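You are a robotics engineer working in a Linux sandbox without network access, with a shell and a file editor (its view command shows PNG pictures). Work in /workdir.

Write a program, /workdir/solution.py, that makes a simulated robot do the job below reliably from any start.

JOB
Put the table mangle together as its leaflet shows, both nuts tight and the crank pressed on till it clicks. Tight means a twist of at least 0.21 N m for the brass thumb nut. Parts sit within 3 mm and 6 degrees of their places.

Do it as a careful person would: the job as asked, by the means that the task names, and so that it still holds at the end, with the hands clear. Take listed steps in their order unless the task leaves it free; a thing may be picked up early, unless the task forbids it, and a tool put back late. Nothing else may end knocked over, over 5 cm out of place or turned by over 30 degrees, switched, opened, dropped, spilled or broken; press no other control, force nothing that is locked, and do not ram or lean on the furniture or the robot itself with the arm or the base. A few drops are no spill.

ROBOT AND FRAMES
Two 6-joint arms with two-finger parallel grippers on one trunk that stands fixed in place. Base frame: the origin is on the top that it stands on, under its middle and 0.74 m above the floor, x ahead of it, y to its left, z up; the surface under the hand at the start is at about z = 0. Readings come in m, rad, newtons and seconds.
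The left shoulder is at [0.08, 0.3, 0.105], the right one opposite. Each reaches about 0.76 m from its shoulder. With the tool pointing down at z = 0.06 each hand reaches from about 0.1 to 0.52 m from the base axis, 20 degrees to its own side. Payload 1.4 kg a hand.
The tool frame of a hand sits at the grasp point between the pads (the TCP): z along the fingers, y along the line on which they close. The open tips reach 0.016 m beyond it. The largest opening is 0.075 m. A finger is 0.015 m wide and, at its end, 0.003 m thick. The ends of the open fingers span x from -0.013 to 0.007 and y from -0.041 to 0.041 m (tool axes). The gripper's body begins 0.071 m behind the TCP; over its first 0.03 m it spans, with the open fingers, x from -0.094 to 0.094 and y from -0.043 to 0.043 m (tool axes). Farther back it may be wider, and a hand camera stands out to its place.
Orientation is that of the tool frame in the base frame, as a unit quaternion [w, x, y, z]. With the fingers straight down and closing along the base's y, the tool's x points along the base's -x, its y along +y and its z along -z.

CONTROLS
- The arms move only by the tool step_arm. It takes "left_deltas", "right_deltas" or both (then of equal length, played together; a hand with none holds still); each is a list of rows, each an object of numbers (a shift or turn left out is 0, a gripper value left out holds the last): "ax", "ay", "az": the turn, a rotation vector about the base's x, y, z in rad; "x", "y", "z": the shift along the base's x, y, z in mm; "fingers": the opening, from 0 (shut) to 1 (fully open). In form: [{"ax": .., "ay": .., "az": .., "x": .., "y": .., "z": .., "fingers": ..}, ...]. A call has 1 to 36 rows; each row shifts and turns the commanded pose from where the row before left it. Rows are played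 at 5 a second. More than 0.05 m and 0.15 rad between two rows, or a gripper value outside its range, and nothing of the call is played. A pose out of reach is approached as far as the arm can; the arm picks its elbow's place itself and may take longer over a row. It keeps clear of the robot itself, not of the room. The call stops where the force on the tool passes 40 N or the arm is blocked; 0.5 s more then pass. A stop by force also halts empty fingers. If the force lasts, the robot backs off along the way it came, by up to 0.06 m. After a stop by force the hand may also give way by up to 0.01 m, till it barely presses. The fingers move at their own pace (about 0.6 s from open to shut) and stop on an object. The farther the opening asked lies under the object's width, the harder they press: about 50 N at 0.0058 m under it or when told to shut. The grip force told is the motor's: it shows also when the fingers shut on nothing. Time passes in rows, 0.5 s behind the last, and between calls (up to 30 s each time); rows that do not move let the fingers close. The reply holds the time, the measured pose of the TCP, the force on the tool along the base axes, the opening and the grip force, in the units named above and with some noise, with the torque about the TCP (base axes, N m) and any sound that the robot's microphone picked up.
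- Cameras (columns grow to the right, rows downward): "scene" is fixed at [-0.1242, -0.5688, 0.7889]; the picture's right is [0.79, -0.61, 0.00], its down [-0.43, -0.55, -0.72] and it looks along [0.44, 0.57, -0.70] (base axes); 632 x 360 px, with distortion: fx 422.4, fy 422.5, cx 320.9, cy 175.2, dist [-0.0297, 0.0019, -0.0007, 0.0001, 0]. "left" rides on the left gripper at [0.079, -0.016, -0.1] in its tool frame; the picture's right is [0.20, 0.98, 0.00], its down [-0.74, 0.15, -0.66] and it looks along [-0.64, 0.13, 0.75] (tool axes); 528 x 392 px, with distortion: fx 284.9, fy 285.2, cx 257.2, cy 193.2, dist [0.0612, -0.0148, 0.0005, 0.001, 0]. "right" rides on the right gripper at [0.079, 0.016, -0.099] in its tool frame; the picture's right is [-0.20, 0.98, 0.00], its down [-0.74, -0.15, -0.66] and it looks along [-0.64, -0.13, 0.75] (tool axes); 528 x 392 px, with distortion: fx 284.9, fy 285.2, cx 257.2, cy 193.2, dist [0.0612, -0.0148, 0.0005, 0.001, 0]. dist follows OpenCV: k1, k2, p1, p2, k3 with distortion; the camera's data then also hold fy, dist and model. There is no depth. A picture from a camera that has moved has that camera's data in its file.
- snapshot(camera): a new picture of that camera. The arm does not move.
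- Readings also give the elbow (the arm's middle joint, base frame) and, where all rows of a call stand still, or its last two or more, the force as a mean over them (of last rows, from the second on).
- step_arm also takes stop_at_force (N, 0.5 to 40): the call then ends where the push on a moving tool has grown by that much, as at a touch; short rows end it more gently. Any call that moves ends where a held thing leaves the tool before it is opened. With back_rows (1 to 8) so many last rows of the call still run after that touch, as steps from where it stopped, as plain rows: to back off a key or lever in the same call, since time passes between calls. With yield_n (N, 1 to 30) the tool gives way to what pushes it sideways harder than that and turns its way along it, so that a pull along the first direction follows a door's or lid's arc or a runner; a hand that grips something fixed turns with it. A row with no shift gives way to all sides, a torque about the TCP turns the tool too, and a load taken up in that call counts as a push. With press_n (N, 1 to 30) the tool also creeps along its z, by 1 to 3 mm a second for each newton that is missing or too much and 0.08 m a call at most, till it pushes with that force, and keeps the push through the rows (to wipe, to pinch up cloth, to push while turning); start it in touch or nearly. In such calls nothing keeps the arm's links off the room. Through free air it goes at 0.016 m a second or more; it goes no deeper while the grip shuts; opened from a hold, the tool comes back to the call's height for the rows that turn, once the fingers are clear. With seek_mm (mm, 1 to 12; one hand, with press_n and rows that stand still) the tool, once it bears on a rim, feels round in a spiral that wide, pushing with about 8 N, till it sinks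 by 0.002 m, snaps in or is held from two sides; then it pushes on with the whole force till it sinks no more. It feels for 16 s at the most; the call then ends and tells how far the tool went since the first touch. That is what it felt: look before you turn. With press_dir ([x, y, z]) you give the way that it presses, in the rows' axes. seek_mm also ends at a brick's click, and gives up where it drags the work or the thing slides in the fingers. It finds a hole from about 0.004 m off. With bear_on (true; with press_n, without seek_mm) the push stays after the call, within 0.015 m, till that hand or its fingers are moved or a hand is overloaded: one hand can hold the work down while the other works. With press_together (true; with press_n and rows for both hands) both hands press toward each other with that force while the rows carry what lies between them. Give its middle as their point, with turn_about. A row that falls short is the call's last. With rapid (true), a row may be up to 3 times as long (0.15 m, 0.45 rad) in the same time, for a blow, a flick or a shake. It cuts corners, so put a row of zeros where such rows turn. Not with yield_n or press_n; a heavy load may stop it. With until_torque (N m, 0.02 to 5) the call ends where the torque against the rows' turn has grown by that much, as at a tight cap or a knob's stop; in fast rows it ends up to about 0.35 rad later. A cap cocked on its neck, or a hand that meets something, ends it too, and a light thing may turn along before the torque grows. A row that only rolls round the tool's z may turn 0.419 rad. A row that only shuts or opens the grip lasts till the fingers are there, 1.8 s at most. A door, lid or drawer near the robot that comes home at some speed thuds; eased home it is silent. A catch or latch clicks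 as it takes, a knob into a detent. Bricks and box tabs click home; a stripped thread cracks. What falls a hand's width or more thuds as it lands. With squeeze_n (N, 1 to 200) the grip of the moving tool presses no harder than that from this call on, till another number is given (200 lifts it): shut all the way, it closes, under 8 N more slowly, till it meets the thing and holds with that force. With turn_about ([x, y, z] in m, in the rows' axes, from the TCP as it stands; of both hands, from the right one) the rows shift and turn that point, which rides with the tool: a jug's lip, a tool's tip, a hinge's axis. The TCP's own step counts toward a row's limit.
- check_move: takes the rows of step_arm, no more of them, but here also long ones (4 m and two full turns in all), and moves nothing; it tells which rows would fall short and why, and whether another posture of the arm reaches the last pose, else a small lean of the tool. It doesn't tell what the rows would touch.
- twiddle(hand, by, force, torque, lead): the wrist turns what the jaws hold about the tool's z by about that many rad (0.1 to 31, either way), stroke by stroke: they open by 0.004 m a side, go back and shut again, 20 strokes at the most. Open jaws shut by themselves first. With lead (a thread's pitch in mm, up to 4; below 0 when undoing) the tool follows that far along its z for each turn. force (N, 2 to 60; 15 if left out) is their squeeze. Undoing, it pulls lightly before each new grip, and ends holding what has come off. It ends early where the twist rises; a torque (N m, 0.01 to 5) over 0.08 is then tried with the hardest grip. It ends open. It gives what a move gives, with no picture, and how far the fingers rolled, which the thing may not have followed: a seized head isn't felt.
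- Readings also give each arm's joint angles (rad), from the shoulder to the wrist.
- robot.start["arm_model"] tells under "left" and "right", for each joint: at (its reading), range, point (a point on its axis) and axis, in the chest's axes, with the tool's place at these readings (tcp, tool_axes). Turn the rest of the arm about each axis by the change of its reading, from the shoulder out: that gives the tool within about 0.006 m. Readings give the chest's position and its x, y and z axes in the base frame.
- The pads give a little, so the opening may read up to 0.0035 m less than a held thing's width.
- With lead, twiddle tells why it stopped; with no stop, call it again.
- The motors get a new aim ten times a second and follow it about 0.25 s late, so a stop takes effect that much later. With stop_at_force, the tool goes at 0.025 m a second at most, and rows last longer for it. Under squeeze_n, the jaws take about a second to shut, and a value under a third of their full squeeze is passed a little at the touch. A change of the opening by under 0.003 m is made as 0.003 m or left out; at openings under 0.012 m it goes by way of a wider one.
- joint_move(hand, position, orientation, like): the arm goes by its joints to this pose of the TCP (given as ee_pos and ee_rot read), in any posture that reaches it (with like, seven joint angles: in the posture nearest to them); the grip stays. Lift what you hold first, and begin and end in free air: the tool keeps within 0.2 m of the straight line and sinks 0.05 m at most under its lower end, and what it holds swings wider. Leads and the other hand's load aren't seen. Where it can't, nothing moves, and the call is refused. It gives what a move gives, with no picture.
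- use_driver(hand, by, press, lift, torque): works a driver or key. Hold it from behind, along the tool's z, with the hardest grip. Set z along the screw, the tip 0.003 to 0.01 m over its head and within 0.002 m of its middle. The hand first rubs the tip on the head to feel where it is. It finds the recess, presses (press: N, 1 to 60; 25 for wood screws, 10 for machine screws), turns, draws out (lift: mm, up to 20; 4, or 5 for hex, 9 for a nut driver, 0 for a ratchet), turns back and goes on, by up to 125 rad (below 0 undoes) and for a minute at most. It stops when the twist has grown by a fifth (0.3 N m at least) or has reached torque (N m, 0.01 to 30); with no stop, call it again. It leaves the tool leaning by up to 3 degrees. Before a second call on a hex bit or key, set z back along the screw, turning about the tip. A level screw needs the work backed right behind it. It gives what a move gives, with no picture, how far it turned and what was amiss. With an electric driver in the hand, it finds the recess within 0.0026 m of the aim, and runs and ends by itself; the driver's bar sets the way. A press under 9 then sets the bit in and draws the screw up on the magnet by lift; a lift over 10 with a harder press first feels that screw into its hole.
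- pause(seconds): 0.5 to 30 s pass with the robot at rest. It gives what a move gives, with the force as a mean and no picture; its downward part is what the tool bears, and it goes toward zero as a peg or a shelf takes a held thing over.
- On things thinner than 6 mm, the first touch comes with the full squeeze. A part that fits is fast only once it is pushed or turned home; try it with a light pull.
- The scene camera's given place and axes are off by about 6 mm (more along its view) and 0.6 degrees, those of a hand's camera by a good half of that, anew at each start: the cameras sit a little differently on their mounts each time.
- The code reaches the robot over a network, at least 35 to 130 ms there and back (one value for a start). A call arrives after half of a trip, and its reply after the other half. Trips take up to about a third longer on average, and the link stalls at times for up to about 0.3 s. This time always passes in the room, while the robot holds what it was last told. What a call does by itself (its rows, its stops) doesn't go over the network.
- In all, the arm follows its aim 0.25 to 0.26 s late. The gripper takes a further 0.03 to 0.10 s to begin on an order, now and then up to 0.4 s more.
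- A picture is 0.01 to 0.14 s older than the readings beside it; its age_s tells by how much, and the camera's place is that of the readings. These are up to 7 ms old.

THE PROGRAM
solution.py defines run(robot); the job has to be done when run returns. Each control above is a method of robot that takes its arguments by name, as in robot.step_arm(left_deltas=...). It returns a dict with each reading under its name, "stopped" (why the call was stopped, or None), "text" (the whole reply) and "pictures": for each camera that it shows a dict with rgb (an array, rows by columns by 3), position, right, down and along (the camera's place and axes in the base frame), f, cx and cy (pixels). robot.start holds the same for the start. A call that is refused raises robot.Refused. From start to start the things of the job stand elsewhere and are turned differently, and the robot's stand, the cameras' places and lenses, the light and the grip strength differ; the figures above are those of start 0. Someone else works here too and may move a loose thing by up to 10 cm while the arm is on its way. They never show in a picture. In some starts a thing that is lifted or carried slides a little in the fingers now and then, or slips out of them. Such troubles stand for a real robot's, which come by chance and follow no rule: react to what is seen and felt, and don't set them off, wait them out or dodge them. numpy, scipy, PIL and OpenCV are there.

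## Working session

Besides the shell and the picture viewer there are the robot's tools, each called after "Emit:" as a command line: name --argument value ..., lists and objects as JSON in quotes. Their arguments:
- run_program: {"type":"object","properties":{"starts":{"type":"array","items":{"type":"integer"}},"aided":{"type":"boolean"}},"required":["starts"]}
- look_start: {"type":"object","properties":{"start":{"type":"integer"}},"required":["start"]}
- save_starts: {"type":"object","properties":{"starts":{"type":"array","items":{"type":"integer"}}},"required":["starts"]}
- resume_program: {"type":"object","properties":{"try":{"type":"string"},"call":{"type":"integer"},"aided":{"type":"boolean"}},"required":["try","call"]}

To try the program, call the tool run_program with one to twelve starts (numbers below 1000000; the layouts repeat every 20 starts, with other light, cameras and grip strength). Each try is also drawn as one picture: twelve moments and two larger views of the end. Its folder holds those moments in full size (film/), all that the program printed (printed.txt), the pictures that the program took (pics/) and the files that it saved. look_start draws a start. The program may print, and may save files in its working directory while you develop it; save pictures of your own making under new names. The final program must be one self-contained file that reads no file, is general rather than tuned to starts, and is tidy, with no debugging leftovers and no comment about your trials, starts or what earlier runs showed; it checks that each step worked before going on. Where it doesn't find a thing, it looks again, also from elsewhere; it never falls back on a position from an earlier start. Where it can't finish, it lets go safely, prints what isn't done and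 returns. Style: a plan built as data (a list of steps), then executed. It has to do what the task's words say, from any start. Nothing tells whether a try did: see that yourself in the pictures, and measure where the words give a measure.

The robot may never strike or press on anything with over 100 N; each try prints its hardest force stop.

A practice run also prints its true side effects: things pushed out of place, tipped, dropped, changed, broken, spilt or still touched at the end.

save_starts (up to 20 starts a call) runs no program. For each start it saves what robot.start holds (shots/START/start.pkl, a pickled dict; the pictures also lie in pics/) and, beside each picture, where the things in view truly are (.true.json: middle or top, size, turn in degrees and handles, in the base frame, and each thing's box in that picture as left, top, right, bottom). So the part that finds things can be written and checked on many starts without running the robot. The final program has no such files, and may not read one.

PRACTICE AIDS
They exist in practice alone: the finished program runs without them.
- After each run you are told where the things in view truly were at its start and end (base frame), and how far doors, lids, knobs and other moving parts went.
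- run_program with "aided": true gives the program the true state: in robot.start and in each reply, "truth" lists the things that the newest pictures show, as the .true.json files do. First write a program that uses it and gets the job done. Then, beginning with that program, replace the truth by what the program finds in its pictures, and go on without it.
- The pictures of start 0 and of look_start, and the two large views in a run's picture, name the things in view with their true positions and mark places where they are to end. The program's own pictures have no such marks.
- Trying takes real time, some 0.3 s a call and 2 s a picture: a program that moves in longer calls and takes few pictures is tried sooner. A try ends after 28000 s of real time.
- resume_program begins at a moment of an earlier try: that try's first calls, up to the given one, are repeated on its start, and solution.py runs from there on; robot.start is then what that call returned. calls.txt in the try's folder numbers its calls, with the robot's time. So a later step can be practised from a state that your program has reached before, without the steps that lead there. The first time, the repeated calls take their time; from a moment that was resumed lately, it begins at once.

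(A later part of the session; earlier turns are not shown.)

```bash
cd /workdir; cat src/00* 2>/dev/null; cat src/10_geometry.py src/20_models.py
```

```text
import math
from collections import namedtuple
from functools import cached_property, lru_cache

import cv2
import numpy as np
from scipy.spatial import ConvexHull, cKDTree
from scipy.spatial.distance import cdist
from scipy.spatial.transform import Rotation

# ----------------------------------------------------------------------------
# Poses (4 x 4 matrices; lengths in mm, angles in rad)
# ----------------------------------------------------------------------------

DEG = math.pi / 180
X, Y, Z = np.eye(3)


def unit(v):
    v = np.asarray(v, float)
    return v / np.maximum(np.linalg.norm(v, axis=-1, keepdims=True), 1e-12)


def shift(x=0.0, y=0.0, z=0.0):
    pose = np.eye(4)
    pose[:3, 3] = x, y, z
    return pose


def turn(axis, angle=1.0):
    pose = np.eye(4)
    pose[:3, :3] = cv2.Rodrigues(np.asarray(axis, float) * angle)[0]
    return pose


def motion(v):
    """The pose of a shift v[:3] and a rotation vector v[3:]."""
    pose = turn(v[3:6])
    pose[:3, 3] = v[:3]
    return pose


def as_motion(pose):
    return np.r_[pose[:3, 3], Rotation.from_matrix(pose[:3, :3]).as_rotvec()]


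def inverse(pose):
    back = np.eye(4)
    back[:3, :3] = pose[:3, :3].T
    back[:3, 3] = -pose[:3, :3].T @ pose[:3, 3]
    return back


def apply(pose, points):
    """Points carried by a pose, or by each pose of a stack."""
    if pose.ndim > 2:
        return np.asarray(points, float) @ pose[..., :3, :3].swapaxes(-1, -2) + pose[..., None, :3, 3]
    return np.asarray(points, float) @ pose[:3, :3].T + pose[:3, 3]


def apart(a, b):
    """Distance and angle between two poses."""
    cosine = ((a[:3, :3] * b[:3, :3]).sum() - 1) / 2
    return np.linalg.norm(a[:3, 3] - b[:3, 3]), math.acos(min(1.0, max(-1.0, cosine)))


def blend(a, b, part):
    step = as_motion(inverse(a) @ b)
    return a @ motion(step * part)


def heading(pose):
    return math.atan2(pose[1, 0], pose[0, 0])


def wrap(angle, period=2 * math.pi):
    return (angle + period / 2) % period - period / 2


def spread(low, high, spacing):
    """Evenly spaced values from low to high, no farther apart than spacing."""
    return np.linspace(low, high, int(math.ceil(abs(high - low) / spacing)) + 1)


def thinned(points, spacing):
    return points[np.unique(np.round(points / spacing), axis=0, return_index=True)[1]]


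def across(axis):
    """Two unit vectors at right angles to an axis and to each other."""
    u = unit(np.cross(axis, X if abs(axis[0]) < 0.8 else Y))
    return u, np.cross(axis, u)


# ----------------------------------------------------------------------------
# Solids made of convex pieces
# ----------------------------------------------------------------------------

SKIN = 0.12


class Hull:
    """A convex polyhedron; a blended one has no edges that show."""

    def __init__(self, corners, colour, blended=False):
        self.corners, self.colour, self.blended = np.array(corners, float), colour, blended
        planes = []
        for plane in ConvexHull(self.corners).equations:
            if not any(np.abs(plane - known).max() < 1e-4 for known in planes):
                planes.append(plane)
        self.planes = np.array(planes)

    def moved(self, pose):
        return Hull(apply(pose, self.corners), self.colour, self.blended)

    def distance(self, points):
        return (points @ self.planes[:, :3].T + self.planes[:, 3]).max(-1)

    def entry(self, eye, rays):
        """Where each ray enters the piece (inf: nowhere)."""
        rate = rays @ self.planes[:, :3].T
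        height = self.planes[:, :3] @ eye + self.planes[:, 3] + SKIN
        reach = -height / np.where(np.abs(rate) < 1e-9, 1e-9, rate)
        near = np.where(rate < 0, reach, -np.inf).max(1)
        far = np.where(rate >= 0, reach, np.inf).min(1)
        return np.where((near < far) & (near > 0), near, np.inf)

    def creases(self, spacing):
        """Points on the edges and the edges' directions."""
        on = np.abs(self.corners @ self.planes[:, :3].T + self.planes[:, 3]) < 1e-3
        points, tangents = [], []
        for i, j in zip(*np.triu_indices(len(self.corners), 1)):
            side = self.corners[j] - self.corners[i]
            if (on[i] & on[j]).sum() >= 2 and np.linalg.norm(side) > 1.5:
                count = max(1, int(np.linalg.norm(side) / spacing))
                points.append(self.corners[i] + np.outer((np.arange(count) + 0.5) / count, side))
                tangents.append(np.tile(unit(side), (count, 1)))
        return np.vstack(points), np.vstack(tangents)

    def surface(self, spacing):
        points = [self.creases(spacing)[0], self.corners]
        for plane in self.planes:
            face = self.corners[np.abs(self.corners @ plane[:3] + plane[3]) < 1e-3]
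            axes = np.array(across(plane[:3]))
            spans = [spread(side.min(), side.max(), spacing) for side in axes @ face.T]
            grid = np.stack(np.meshgrid(*spans), -1).reshape(-1, 2) @ axes - plane[3] * plane[:3]
            points.append(grid[self.distance(grid) < 0.01])
        return np.vstack(points)


class Rod:
    """A round bar from a to b; a blended one has no rims that show."""

    def __init__(self, a, b, radius, colour, blended=False):
        self.a, self.b = np.array(a, float), np.array(b, float)
        self.radius, self.colour, self.blended = radius, colour, blended
        self.length = np.linalg.norm(self.b - self.a)
        self.axis = (self.b - self.a) / self.length
        u, v = across(self.axis)
        self.corners = np.array([end + radius * (i * u + j * v) for end in (self.a, self.b)
                                 for i in (-1, 1) for j in (-1, 1)])

    def moved(self, pose):
        return Rod(apply(pose, self.a), apply(pose, self.b), self.radius, self.colour, self.blended)

    def distance(self, points):
        along = (points - self.a) @ self.axis
        radial = np.linalg.norm(points - self.a - along[..., None] * self.axis, axis=-1)
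        return np.maximum(radial - self.radius, np.abs(along - self.length / 2) - self.length / 2)

    def entry(self, eye, rays):
        start, rate = (eye - self.a) @ self.axis, rays @ self.axis
        offset, flat = eye - self.a - start * self.axis, rays - np.outer(rate, self.axis)
        a, b = (flat * flat).sum(1) + 1e-12, flat @ offset
        square = b * b - a * (offset @ offset - (self.radius - SKIN) ** 2)
        root = np.sqrt(np.maximum(square, 0))
        rate = np.where(np.abs(rate) < 1e-9, 1e-9, rate)
        ends = (SKIN - start) / rate, (self.length - SKIN - start) / rate
        near = np.maximum((-b - root) / a, np.minimum(*ends))
        far = np.minimum((-b + root) / a, np.maximum(*ends))
        return np.where((square > 0) & (near < far) & (near > 0), near, np.inf)

    def creases(self, spacing):
        rims = [circle(end, self.axis, self.radius, spacing) for end in (self.a, self.b)]
        return np.vstack([rim[0] for rim in rims]), np.vstack([rim[1] for rim in rims])

    def surface(self, spacing):
        rings = [(self.a + self.axis * along, self.radius) for along in spread(0, self.length, spacing)]
        rings += [(end, radius) for end in (self.a, self.b) for radius in np.arange(0.1, self.radius, spacing)]
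        return np.vstack([circle(centre, self.axis, radius, spacing)[0] for centre, radius in rings])

    def outline(self, eye, spacing):
        """Points on the two lines where the bar turns away from the eye."""
        offset = eye - self.a - ((eye - self.a) @ self.axis) * self.axis
        cosine = self.radius / max(np.linalg.norm(offset), 1e-6)
        if cosine > 0.9:
            return np.zeros((0, 3))
        toward, side = unit(offset), np.cross(self.axis, unit(offset))
        count = max(2, int(self.length / spacing))
        line = self.a + np.outer((np.arange(count) + 0.5) / count, self.b - self.a)
        sine = math.sqrt(1 - cosine ** 2)
        return np.vstack([line + self.radius * (cosine * toward + s * sine * side) for s in (-1, 1)])


def circle(centre, axis, radius, spacing):
    u, v = across(axis)
    angles = np.linspace(0, 2 * math.pi, max(14, int(2 * math.pi * radius / spacing)), endpoint=False)
    cos, sin = np.cos(angles)[:, None], np.sin(angles)[:, None]
    return centre + radius * (cos * u + sin * v), cos * v - sin * u


def box(xs, ys, zs, colour, blended=False):
    return Hull([(x, y, z) for x in xs for y in ys for z in zs], colour, blended)


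def prism(profile, ys, colour):
    """A profile in x and z, drawn out along y."""
    return Hull([(x, y, z) for x, z in profile for y in ys], colour)


def bore(centre, axis, radius):
    """The mouth of a hole, as a dark disc that lies in the face."""
    centre, axis = np.array(centre, float), np.array(axis, float)
    return Rod(centre - 0.5 * axis, centre + 0.05 * axis, radius, "hole")


class Solid:
    """A rigid thing: its pieces, and points on the edges that can show in a picture."""

    def __init__(self, pieces, spacing):
        self.pieces, self.spacing = pieces, spacing
        self.colours = np.array([piece.colour for piece in pieces] + [""])
        self.blended = np.array([piece.blended for piece in pieces])
        self.corners = np.vstack([piece.corners for piece in pieces])
        self.middles = np.array([piece.corners.mean(0) for piece in pieces])
        self.radii = np.array([np.linalg.norm(piece.corners - middle, axis=1).max()
                               for piece, middle in zip(pieces, self.middles)])
        found = [self._open_creases(index) for index in range(len(pieces))]
        self.points, self.tangents, self.owners = (np.concatenate(part) for part in zip(*found))

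    def _open_creases(self, index):
        """A piece's edges without those that are buried or lie in a flat face."""
        piece = self.pieces[index]
        points, tangents = piece.creases(self.spacing)
        if piece.blended:
            keep = np.zeros(len(points), bool)
        elif piece.colour == "hole":
            keep = (points - piece.a) @ piece.axis > piece.length / 2
        else:
            u = unit(np.cross(tangents, (0.31, 0.57, 0.76)))
            v = np.cross(tangents, u)
            ring = np.stack([points + 0.3 * (math.cos(a) * u + math.sin(a) * v)
                             for a in np.linspace(0.1, 0.1 + 2 * math.pi, 24, endpoint=False)], 1)
            filled = (self.distance(ring) < 0.02).mean(1)
            keep = (filled < 0.8) & (np.abs(filled - 0.5) > 0.14)
        return points[keep], tangents[keep], np.full(keep.sum(), index)

    @cached_property
    def surface(self):
        return thinned(np.vstack([piece.surface(2.5) for piece in self.pieces]), 1.8)

    @cached_property
    def marks(self):
        """A few points, far apart, that stand for the whole."""
        marks = [self.points[0]]
        for _ in range(23):
            marks.append(self.points[cdist(self.points, marks).min(1).argmax()])
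        return np.array(marks)

    def distance(self, points):
        return np.min([piece.distance(points) for piece in self.pieces], 0)

    def cast(self, eye, rays):
        """For unit rays: how far to the first piece, and which it is (-1: none)."""
        depth, which = np.full(len(rays), np.inf), np.full(len(rays), -1)
        offsets = self.middles - eye
        passing = (offsets ** 2).sum(1) - (rays @ offsets.T) ** 2 < self.radii ** 2
        for index in np.flatnonzero(passing.any(0)):
            rows = np.flatnonzero(passing[:, index])
            entry = self.pieces[index].entry(eye, rays[rows])
            nearer = entry < depth[rows]
            depth[rows[nearer]], which[rows[nearer]] = entry[nearer], index
        return depth, which

    def edges(self, eye):
        """Points, directions and pieces of all edges and outlines, seen or hidden."""
        found = [(self.points, self.tangents, self.owners)]
        for index, piece in enumerate(self.pieces):
            if isinstance(piece, Rod) and piece.length > 2:
                line = piece.outline(eye, self.spacing)
                found.append((line, np.tile(piece.axis, (len(line), 1)), np.full(len(line), index)))
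        return (np.concatenate(part) for part in zip(*found))


# ----------------------------------------------------------------------------
# The mangle. The frame's origin is under its middle, y runs along the rollers
# to the left, x from the front board to the rear one.
# ----------------------------------------------------------------------------

POST_Y, POST_TOP, STUD_X, STUD_TOP, PILLAR_TOP = 124.0, 122.6, 22.5, 182.0, 156.0
PIN_X, PIN_Y, SHELF_TOP, PIN_TOP = 48.0, 75.0, 66.6, 79.5
BASE_TOP = 14.0
BOTH = (-1, 1)


def frame_solid():
    top, bead = BASE_TOP, 6.5
    a, b = 77.7 - bead, 145.1 - bead
    pieces = [box((-a, a), (-b, b), (0, top), "green", True)]
    for s in BOTH:
        pieces += [Rod((s * a, -b, 8.9), (s * a, b, 8.9), bead, "green", True),
                   Rod((-a, s * b, 8.9), (a, s * b, 8.9), bead, "green", True),
                   box((-14.5, 14.5), (s * 112.3, s * 135.6), (top, 49), "green"),
                   Rod((-s * STUD_X, s * POST_Y, PILLAR_TOP), (-s * STUD_X, s * POST_Y, STUD_TOP), 2.7, "steel")]
        for t in BOTH:
            pillar, pin = np.array([t * STUD_X, s * POST_Y, 0]), np.array([t * PIN_X, s * PIN_Y, 0])
            pieces += [box((t * 14.5, t * 30.5), (s * 112.3, s * 135.6), (top, POST_TOP), "green"),
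                       box((t * 6.7, t * 14.5), (s * 112.3, s * 115.4), (49, POST_TOP), "green"),
                       box((t * 6.7, t * 14.5), (s * 132.5, s * 135.6), (49, POST_TOP), "green"),
                       prism([(t * 30.5, top), (t * 56, top), (t * 30.5, 47)], (s * 112.3, s * 135.6), "green"),
                       Rod(pillar + POST_TOP * Z, pillar + PILLAR_TOP * Z, 6.1, "steel"),
                       box((t * 32.1, t * 71.7), (s * 66.25, s * 83.75), (62.5, SHELF_TOP), "green"),
                       Rod(pin + SHELF_TOP * Z, pin + (PIN_TOP - 2) * Z, 3.7, "steel", True),
                       Rod(pin + (PIN_TOP - 2) * Z, pin + PIN_TOP * Z, 2.9, "steel"),
                       Rod(pin + top * Z, pin + 62.5 * Z, 6.85, "green", True)]
    return Solid(pieces, 3.5)


def notched(plain, open_side, colour):
    """A slide block from its plain face to the face with the shaft's notch."""
    deep = math.copysign(6.3, open_side - plain)
    floor, knee = open_side - deep, open_side - 0.62 * deep
    pieces = [box((-13.5, 13.5), (-7.5, 7.5), (plain, floor), colour)]
    for t in BOTH:
        pieces += [prism([(t * 13.5, floor), (t * 13.5, knee), (t * 4.7, knee), (t * 1.6, floor)], (-7.5, 7.5), colour),
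                   prism([(t * 13.5, knee), (t * 13.5, open_side), (t * 6.3, open_side), (t * 4.7, knee)],
                         (-7.5, 7.5), colour)]
    return pieces


def roller_solid(colour, right_end, stub=()):
    return Solid([Rod(-110 * Y, 110 * Y, 22, colour), Rod(110 * Y, 140 * Y, 5.6, "steel"),
                  Rod(-110 * Y, -right_end * Y, 5.6, "steel"), *stub], 3)


def beam_solid():
    rib = Hull([(x, s * y, z) for x in (-6.8, 6.8) for s in BOTH for y, z in ((84, 10), (45, 32))], "green")
    holes = [bore((-s * STUD_X, s * POST_Y, 10), Z, 3.5) for s in BOTH]
    return Solid([box((-30, 30), (-138, 138), (0, 10), "green"), rib, *holes], 3)


def board_solid():
    holes = [bore((-4, s * PIN_Y, 8), Z, 4.5) for s in BOTH]
    return Solid([box((-25, 25), (-100, 100), (0, 8), "wood"), box((13.5, 25), (-60, 60), (8, 22), "wood"), *holes], 2.5)


def crank_solid():
    """The origin is the mouth of the bore, which opens toward y; the arm points along x."""
    handle = [Rod((62, -start, 0), (62, -end, 0), radius, "handle")
              for start, end, radius in ((24, 40, 7.4), (40, 66, 9.6), (66, 76, 8.2))]
    return Solid([Rod(0 * Y, -24 * Y, 11, "green"), box((0, 68), (-16, -24), (-5.6, 5.6), "green"),
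                  bore(0 * Y, Y, 4.6), *handle], 1.8)


def rest_solid():
    rails = [box((-58, 58), (s * 116, s * 128), (6, 26), "wood") for s in BOTH]
    lugs = [box((x - 4, x + 4), (s * 116, s * 128), (26, 36), "wood") for s in BOTH for x in (-49, -27, 27, 49)]
    return Solid([box((-62.5, 62.5), (-165, 165), (0, 6), "wood"), *rails, *lugs], 4)


FRAME, REST, BEAM, BOARD, CRANK = frame_solid(), rest_solid(), beam_solid(), board_solid(), crank_solid()
BEARING = Solid(notched(0, 24, "bronze"), 1.3)
BLOCK = Solid(notched(26.5, 0, "white") + [Rod(26.5 * Z, 35.8 * Z, 4.5, "white", True), Rod(35.8 * Z, 38 * Z, 3.1, "white")], 1.3)
SPRING = Solid([Rod(0 * Z, 26 * Z, 8.15, "red"), bore(26 * Z, Z, 5.4)], 1.3)
NUT = Solid([Rod(6 * Z, 16 * Z, 14, "brass"), Rod(0 * Z, 6 * Z, 7, "brass"), bore(16 * Z, Z, 3)], 1.5)
WOOD_ROLLER = roller_solid("wood", 140)
RUBBER_ROLLER = roller_solid("blue", 146, [Rod(-146 * Y, -162 * Y, 4, "steel")])
```

```bash
cd /workdir; cat src/30_vision.py src/40_arm.py
```

```text
# ----------------------------------------------------------------------------
# Pictures, and fitting solids to the edges in them
# ----------------------------------------------------------------------------

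# hue from, hue to (degrees), saturation from, saturation to
COLOURS = {
    "green": (88, 175, 0.09, 2.0),
    "blue": (203, 235, 0.42, 2.0),
    "wood": (20, 58, 0.14, 0.78),
    "bronze": (6, 100, 0.20, 2.0),
    "handle": (6, 40, 0.28, 2.0),
    "brass": (28, 105, 0.28, 2.0),
    "red": (-18, 11, 0.45, 2.0),
    "white": (-180, 180, -1.0, 0.30),
    "steel": (-180, 180, -1.0, 0.45),
    "grey": (-180, 180, -1.0, 0.16),
}
NEUTRAL = ("white", "steel", "grey")
GRIPPER_TINT = np.array([1.03, 1.0, 0.97], np.float32)
PROFILE_STEP = 0.5

Edges = namedtuple("Edges", "points owners pixels normals inner outer")


def sample(image, pixels):
    pixels = pixels.astype(np.float32)
    return cv2.remap(image, pixels[..., 0], pixels[..., 1], cv2.INTER_LINEAR,
                     borderMode=cv2.BORDER_REPLICATE)


class Shot:
    """A picture freed of distortion and colour cast, and its camera's pose as read."""

    def __init__(self, picture, on_hand=True):
        self.focal = np.array([picture["f"], picture.get("fy", picture["f"])])
        self.centre = np.array([picture["cx"], picture["cy"]])
        matrix = np.array([[self.focal[0], 0, self.centre[0]], [0, self.focal[1], self.centre[1]], [0, 0, 1]])
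        rgb = np.asarray(picture["rgb"], np.float32)
        self.size = np.array(rgb.shape[1::-1])
        maps = cv2.initUndistortRectifyMap(matrix, np.array(picture.get("dist", np.zeros(5)), float), None,
                                           matrix, rgb.shape[1::-1], cv2.CV_32FC1)
        covered = (maps[0] >= 0) & (maps[0] <= self.size[0] - 1) & (maps[1] >= 0) & (maps[1] <= self.size[1] - 1)
        self.margin = cv2.distanceTransform(np.pad(covered, 1).astype(np.uint8), cv2.DIST_L2, 3)[1:-1, 1:-1]
        if on_hand:
            body = rgb[-22:, 200:-200].reshape(-1, 3).mean(0)
            rgb = rgb * np.clip(body.mean() * GRIPPER_TINT / body, 0.85, 1.18)
        self.rgb = np.clip(cv2.remap(rgb, *maps, cv2.INTER_CUBIC, borderMode=cv2.BORDER_REPLICATE), 0, 290)
        smooth = cv2.GaussianBlur(self.rgb, (0, 0), 0.6)
        red, green, blue = smooth[..., 0], smooth[..., 1], smooth[..., 2]
        self.tone = np.dstack([(red + 2 * green + blue) / 4, 0.7 * (red - green), 0.35 * (red + green) - 0.7 * blue])
        self.hsv = cv2.cvtColor(cv2.GaussianBlur(self.rgb, (0, 0), 0.9) + 3, cv2.COLOR_RGB2HSV)
        self.masks = {}
        self.read = np.eye(4)
        axes = np.array([picture["right"], picture["down"], picture["along"]]).T
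        self.read[:3, :3] = Rotation.from_matrix(axes).as_matrix()
        self.read[:3, 3] = 1000 * np.asarray(picture["position"])

    def mask(self, colour):
        """How well each pixel goes with a colour, from 0 to 1."""
        if colour not in self.masks:
            low, high, pale, deep = COLOURS[colour]
            hue, saturation = self.hsv[..., 0], self.hsv[..., 1]
            off = np.abs((hue - (low + high) / 2 + 180) % 360 - 180) - (high - low) / 2
            fits = np.clip(0.5 + np.minimum(saturation - pale, deep - saturation) / 0.1, 0, 1)
            self.masks[colour] = fits if colour in NEUTRAL else fits * np.clip(0.5 - off / 8, 0, 1)
        return self.masks[colour]

    def project(self, points):
        return points[..., :2] / np.maximum(points[..., 2:], 1.0) * self.focal + self.centre

    def rays(self, pixels):
        flat = (np.asarray(pixels, float) - self.centre) / self.focal
        return unit(np.concatenate([flat, np.ones(flat.shape[:-1] + (1,))], -1))

    def shows(self, points, border=4):
        pixels = np.clip(self.project(points), 0, self.size - 1).astype(int)
        return (points[..., 2] > 25) & (self.margin[pixels[..., 1], pixels[..., 0]] > border)


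def cast_all(placed, rays):
    """Depth and colour of the first solid along rays from the camera."""
    depth, colour = np.full(len(rays), np.inf), np.full(len(rays), "", "U8")
    for solid, pose in placed:
        found, which = solid.cast(inverse(pose)[:3, 3], rays @ pose[:3, :3])
        nearer = found < depth
        depth[nearer], colour[nearer] = found[nearer], solid.colours[which[nearer]]
    return depth, colour


def visible_edges(shot, solid, pose, others=(), most=700, guard=2.5):
    """The edges of a solid that show, with the colours to be expected on their two sides."""
    points, tangents, owners = solid.edges(inverse(pose)[:3, 3])
    seen = apply(pose, points)
    pixels = shot.project(seen)
    along = shot.project(seen + 0.1 * tangents @ pose[:3, :3].T) - pixels
    distance = np.linalg.norm(seen, axis=1)
    foreshortening = np.linalg.norm(along, axis=1) * distance / (0.1 * shot.focal[0])
    rows = np.flatnonzero(shot.shows(seen) & (foreshortening > 0.25))
    rows = rows[cast_all([(solid, pose)], unit(seen[rows]))[0] > distance[rows] - 0.4]
    normals = unit(along[rows][:, ::-1] * (1, -1))

    def beside(gap):
        return shot.rays(np.vstack([pixels[rows] - gap * normals, pixels[rows] + gap * normals]))

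    if len(others) and len(rows):
        free = (cast_all(others, beside(guard))[0].reshape(2, -1) > distance[rows] - 1.0).all(0)
        rows, normals = rows[free], normals[free]
    if len(rows) > most:
        pick = np.random.default_rng(0).permutation(len(rows))[:most]
        rows, normals = rows[pick], normals[pick]
    inner, outer = cast_all([(solid, pose), *others], beside(1.8))[1].reshape(2, -1)
    real = (inner != outer) | ~solid.blended[owners[rows]]
    rows = rows[real]
    return Edges(points[rows], owners[rows], pixels[rows], normals[real], inner[real], outer[real])


def edge_profiles(shot, edges, reach):
    """Along each edge's normal: how strong a step there is, and how well its colours suit."""
    offsets = np.arange(-reach - 2, reach + 2.01, PROFILE_STEP)
    line = edges.pixels[:, None] + offsets[:, None] * edges.normals[:, None]
    tangent = edges.normals[:, None, ::-1] * (1, -1)
    tone = sum(sample(shot.tone, line + side * tangent) for side in (-1.0, 0.0, 1.0)) / 3
    step = tone[:, 5:-3] - tone[:, 3:-5]
    strength = np.linalg.norm(step, axis=2)
    level = tone[:, 4:-4, 0]
    suits = np.ones_like(strength)
    for colour in set(edges.inner) | set(edges.outer):
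        for own, other, sign in ((edges.inner, edges.outer, 1), (edges.outer, edges.inner, -1)):
            rows = np.flatnonzero(own == colour)
            if not len(rows) or colour == "":
                continue
            if colour == "hole":
                suits[rows] *= np.where(sign * step[rows, :, 0] > 0, 1.0, 0.2)
                continue
            member = sample(shot.mask(colour), line[rows])
            here, there = (member[:, :-8], member[:, 8:])[::sign]
            suits[rows] *= 0.12 + 0.88 * here
            differs = (other[rows] != colour) & (other[rows] != "hole")
            if colour not in NEUTRAL:
                suits[rows[differs]] *= 1 - np.where(other[rows[differs], None] == "", 0.7, 0.3) * there[differs]
    salient = strength ** 2 / (strength ** 2 + (2.5 + 0.022 * level) ** 2)
    peaks = np.zeros_like(suits)
    middle, before, after = strength[:, 1:-1], strength[:, :-2], strength[:, 2:]
    dominant = np.sqrt(strength / (cv2.dilate(strength, np.ones((1, 15), np.uint8)) + 1e-6))
    peaks[:, 1:-1] = ((middle >= before) & (middle > after)) * (salient * suits * dominant)[:, 1:-1]
    places = np.tile(offsets[4:-4], (len(peaks), 1))
    places[:, 1:-1] += PROFILE_STEP * np.clip(0.5 * (after - before) / np.maximum(2 * middle - before - after, 1e-6), -1, 1)
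    return places, peaks


def pick_peaks(places, peaks, expected, spread):
    """For each edge the place and the worth of the best step near where it is expected."""
    worth = peaks * np.exp(-0.5 * ((places - expected[:, None]) / spread) ** 2)
    rows, best = np.arange(len(peaks)), worth.argmax(1)
    return places[rows, best], peaks[rows, best] * (worth[rows, best] > 0.02)


Fit = namedtuple("Fit", "values information support count")


def fit_edges(shot, placing, covariance, others=(), start=None, rounds=4, most=700):
    """Find the values for which placing(values), a list of (solid, pose in the camera), suits the picture.

    The values are expected round zero with the given covariance. The result tells how much the picture
    alone says about them, and which share of the edges in view were found where they belong.
    """
    size = len(covariance)
    prior = np.linalg.inv(covariance)
    values = np.zeros(size) if start is None else np.array(start, float)
    root = np.linalg.cholesky(covariance)
    generator = np.random.default_rng(1)
    information, support, count = np.zeros((size, size)), 0.0, 0
    for index in range(rounds):
        placed = placing(values)
        nudged = [placing(values + 1e-3 * root[:, k]) for k in range(size)]
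        found, slopes = [], []
        for k, (solid, pose) in enumerate(placed):
            edges = visible_edges(shot, solid, pose, [*placed[:k], *placed[k + 1:], *others], most // len(placed))
            found.append(edges)
            slopes.append(np.stack([((shot.project(apply(near[k][1], edges.points)) - edges.pixels)
                                     * edges.normals).sum(1) / 1e-3 for near in nudged], 1))
        edges = Edges(*(np.concatenate(part) for part in zip(*found)))
        count = len(edges.points)
        if count < 8:
            return Fit(values, np.zeros((size, size)), 0.0, count)
        slope = np.vstack(slopes) @ np.linalg.inv(root)
        scale = (1.0, 0.3)[index] if index < min(2, rounds - 2) else 0.0
        reach = int(np.clip(2.8 * scale * np.percentile(np.linalg.norm(slope @ root, axis=1), 80), 5, 60))
        places, peaks = edge_profiles(shot, edges, reach)
        change = np.zeros(size)
        if scale:
            change = search_peaks(peaks, reach, slope, scale * root, values, prior, generator)
        for spread in (2.5, 1.6, 1.1, 0.9) if index < rounds - 1 else (1.1, 0.9, 0.9):
            target, worth = pick_peaks(places, peaks, slope @ change, spread)
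            weight = worth / (1 + ((target - slope @ change) / (0.55 * spread)) ** 2) ** 2
            information = slope.T @ (slope * weight[:, None]) / 0.7 ** 2
            change = np.linalg.solve(information + prior, slope.T @ (weight * target) / 0.7 ** 2 - prior @ values)
        support = float((worth * (np.abs(target - slope @ change) < 1.1)).mean())
        values = values + change
    return Fit(values, information, support, count)


def search_peaks(peaks, reach, slope, root, values, prior, generator):
    """Random search for the change of the values that lays most edges on steps."""
    rows = generator.permutation(len(peaks))[:260]
    peaks, slope = peaks[rows].astype(np.float32), slope[rows]
    changes = generator.normal(size=(1500, len(values))) @ root.T
    changes[0] = 0
    blur = max(1.2, reach / 9)
    for _ in range(7):
        half = int(2.5 * blur / PROFILE_STEP)
        bell = np.exp(-0.5 * (np.arange(-half, half + 1) * PROFILE_STEP / blur) ** 2).astype(np.float32)
        field = np.exp(cv2.dilate(np.log(peaks + 1e-3), np.ones((1, 3), np.uint8)))
        field = np.minimum(cv2.filter2D(field, -1, bell[None] / 3, borderType=cv2.BORDER_CONSTANT), 1.0)
        field[:, [0, -1]] = field.mean() / 2
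        columns = np.clip((changes @ slope.T + reach) / PROFILE_STEP + 0.5, 0, field.shape[1] - 1).astype(int)
        total = values + changes
        score = field[np.arange(len(rows)), columns].mean(1) - 0.004 * ((total @ prior) * total).sum(1)
        best = changes[np.argsort(-score)[:25]]
        root = root * 0.62
        changes = np.repeat(best, 30, 0) + generator.normal(size=(750, len(values))) @ root.T * 0.6
        changes[:25] = best
        blur = max(0.9, blur * 0.7)
    return best[0]


# ----------------------------------------------------------------------------
# The arm: kinematics and shape. Joints: base, shoulder, elbow, pitch, yaw, roll.
# ----------------------------------------------------------------------------

SIDE = {"left": 1, "right": -1}
UPPER, FORE, BEND = 264.0, math.hypot(245, 60), math.atan2(60, 245)
LINKS = np.array([(0, 0, 0), (20, 0, 105), (0, 0, UPPER), (-60, 0, 245), (0, 0, 74), (0, 0, 0), (44, 0, 166.4)])
AXES = (2, 1, 1, 1, 0, 2)
LOWEST = np.array([-2.58, -1.535, 0.035, -1.535, -1.535, -2.059])
HIGHEST = np.array([2.58, 2.059, 3.054, 1.535, 1.535, 2.059])
FULL_GAP, TIP = 75.0, 15.0


def arm_base(hand):
    return shift(60, 300 * SIDE[hand], 0)


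def camera_mount(hand):
    mount = shift(79.2, -16 * SIDE[hand], -99.6)
    mount[:3, :3] = Rotation.from_euler("xyz", [-41.107, 0, 90 - 11.7 * SIDE[hand]], degrees=True).as_matrix()
    return mount


def link_poses(base, joints):
    """The poses of the six links and of the tool, for one set of joint angles or a stack of them."""
    joints = np.asarray(joints, float)
    cos, sin = np.cos(joints), np.sin(joints)
    pose, poses = base, []
    for k, axis in enumerate(AXES):
        i, j = (axis + 1) % 3, (axis + 2) % 3
        step = np.tile(shift(*LINKS[k]), joints.shape[:-1] + (1, 1))
        step[..., i, i] = step[..., j, j] = cos[..., k]
        step[..., j, i], step[..., i, j] = sin[..., k], -sin[..., k]
        pose = pose @ step
        poses.append(pose)
    return poses + [pose @ shift(*LINKS[6])]


def solve_joints(base, tool):
    """Joint angles for a tool pose or a stack of them; nan where the arm is too short."""
    tool = inverse(base) @ tool
    wrist = tool[..., :3, 3] - tool[..., :3, :3] @ LINKS[6]
    swing = np.arctan2(wrist[..., 1], wrist[..., 0])
    cos, sin = np.cos(swing)[..., None], np.sin(swing)[..., None]
    out, side = cos * tool[..., 0, :] + sin * tool[..., 1, :], cos * tool[..., 1, :] - sin * tool[..., 0, :]
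    pitch = np.arctan2(out[..., 2], tool[..., 2, 2]) % (2 * math.pi)
    far = np.hypot(wrist[..., 0], wrist[..., 1]) - LINKS[1, 0] - LINKS[4, 2] * np.sin(pitch)
    high = wrist[..., 2] - LINKS[1, 2] - LINKS[4, 2] * np.cos(pitch)
    cosine = (far ** 2 + high ** 2 - UPPER ** 2 - FORE ** 2) / (2 * UPPER * FORE)
    elbow = np.arccos(np.where(np.abs(cosine) < 1, cosine, np.nan))
    shoulder = np.arctan2(far, high) - np.arctan2(FORE * np.sin(elbow), UPPER + FORE * np.cos(elbow))
    return np.stack([swing, shoulder, elbow + BEND, pitch - shoulder - elbow - BEND,
                     -np.arcsin(np.clip(side[..., 2], -1, 1)), np.arctan2(side[..., 0], side[..., 1])], -1)


def joint_room(joints):
    """How far the joints are from their limits, the stretched arm and the wrist's dead point."""
    room = np.minimum(joints - LOWEST, HIGHEST - joints).min(-1)
    room = np.minimum(room, np.minimum(joints[..., 2] - BEND - 0.3, 1.4 - np.abs(joints[..., 4])))
    return np.nan_to_num(room, nan=-9.0)


def finger_pieces(side, gap):
    def section(z, near, outer):
        part = (9.8 - z) / 66.8
        return [(x, y, z) for x in (near, -6 - 62 * part) for y in (-0.8 + 3.9 * part, outer)]

    tip = [(x, y, z) for x, z in ((7.9, 13.2), (-6, 9.8)) for y in (-0.8, 2.4)]
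    knee, root = section(-13, 7.7, 7.2), section(-55.1, 7.9, 24.5)
    foot = [(x, y, -64) for x in (7.9, -68) for y in (4.1, 24.5)]
    return [Hull((np.array(corners) + gap / 2 * Y) * (1, side, 1), "grey") for corners in (tip + knee, knee + root + foot)]


@lru_cache(maxsize=None)
def fingers_solid(gap):
    return Solid(finger_pieces(1, gap) + finger_pieces(-1, gap), 2.5)


OWN_PALM = Solid([box((-94, 12), (-75, 75), (-110, -62), "grey")], 50)
WRIST = Solid([box((-96, 12), (-45, 45), (-95, -62), "grey"), Rod((-44, 0, -95), (-44, 0, -200), 36, "grey"),
               Rod((-15, 0, -114), (100, 0, -108), 22, "grey")], 50)


def finger_balls():
    """Balls (x, y, z, radius) that fill the finger whose pad lies at y = 0."""
    balls = []
    for z, far, radius in ((13, -8, 2), (9.5, -11, 2), (5.5, -14, 2.3), (1, -17, 2.7), (-5, -22, 3.2), (-12, -28, 3.8),
                           (-21, -36, 5.5), (-32, -50, 8), (-45, -76, 10.5), (-59, -98, 13.5)):
        balls += [(x, radius, z, radius) for x in spread(far + radius, 8 - radius, 1.7 * radius)]
    return np.array(balls)


def ball_row(start, end, radius):
    count = int(np.linalg.norm(np.subtract(end, start)) / radius) + 2
    return [(*point, radius) for point in np.linspace(start, end, count)]


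FINGER_BALLS = finger_balls()
LINK_BALLS = {
    1: np.array(ball_row((0, 0, 110), (0, 0, 215), 36) + [(0, 0, UPPER, 48)]),
    2: np.array(ball_row((-60, 0, 40), (-60, 0, 245), 33) + [(-55, 0, 30, 44)]),
    3: np.array(ball_row((0, 0, 0), (-45, 0, 40), 36) + [(-66, 0, 74, 42)]),
    5: np.array(ball_row((0, 0, 0), (0, 0, 60), 36)),
}
BASE_BALLS = np.array(ball_row((0, 0, 20), (0, 0, 70), 44) + [(20, y, 105, 38) for y in (-14, 14)])


@lru_cache(maxsize=None)
def hand_balls(hand, gap):
    palm = [(x, y, -80, 13) for x in spread(-83, -1, 21) for y in spread(-31, 31, 23)]
    camera = camera_mount(hand)
    bracket = ball_row((-15, 0, -116), camera[:3, 3] - 14 * camera[:3, 2], 11) + [(*apply(camera, -12 * Z), 19)]
    fingers = [(FINGER_BALLS + (0, gap / 2, 0, 0)) * (1, s, 1, 1) for s in BOTH]
    return np.vstack([*fingers, palm, bracket])
```

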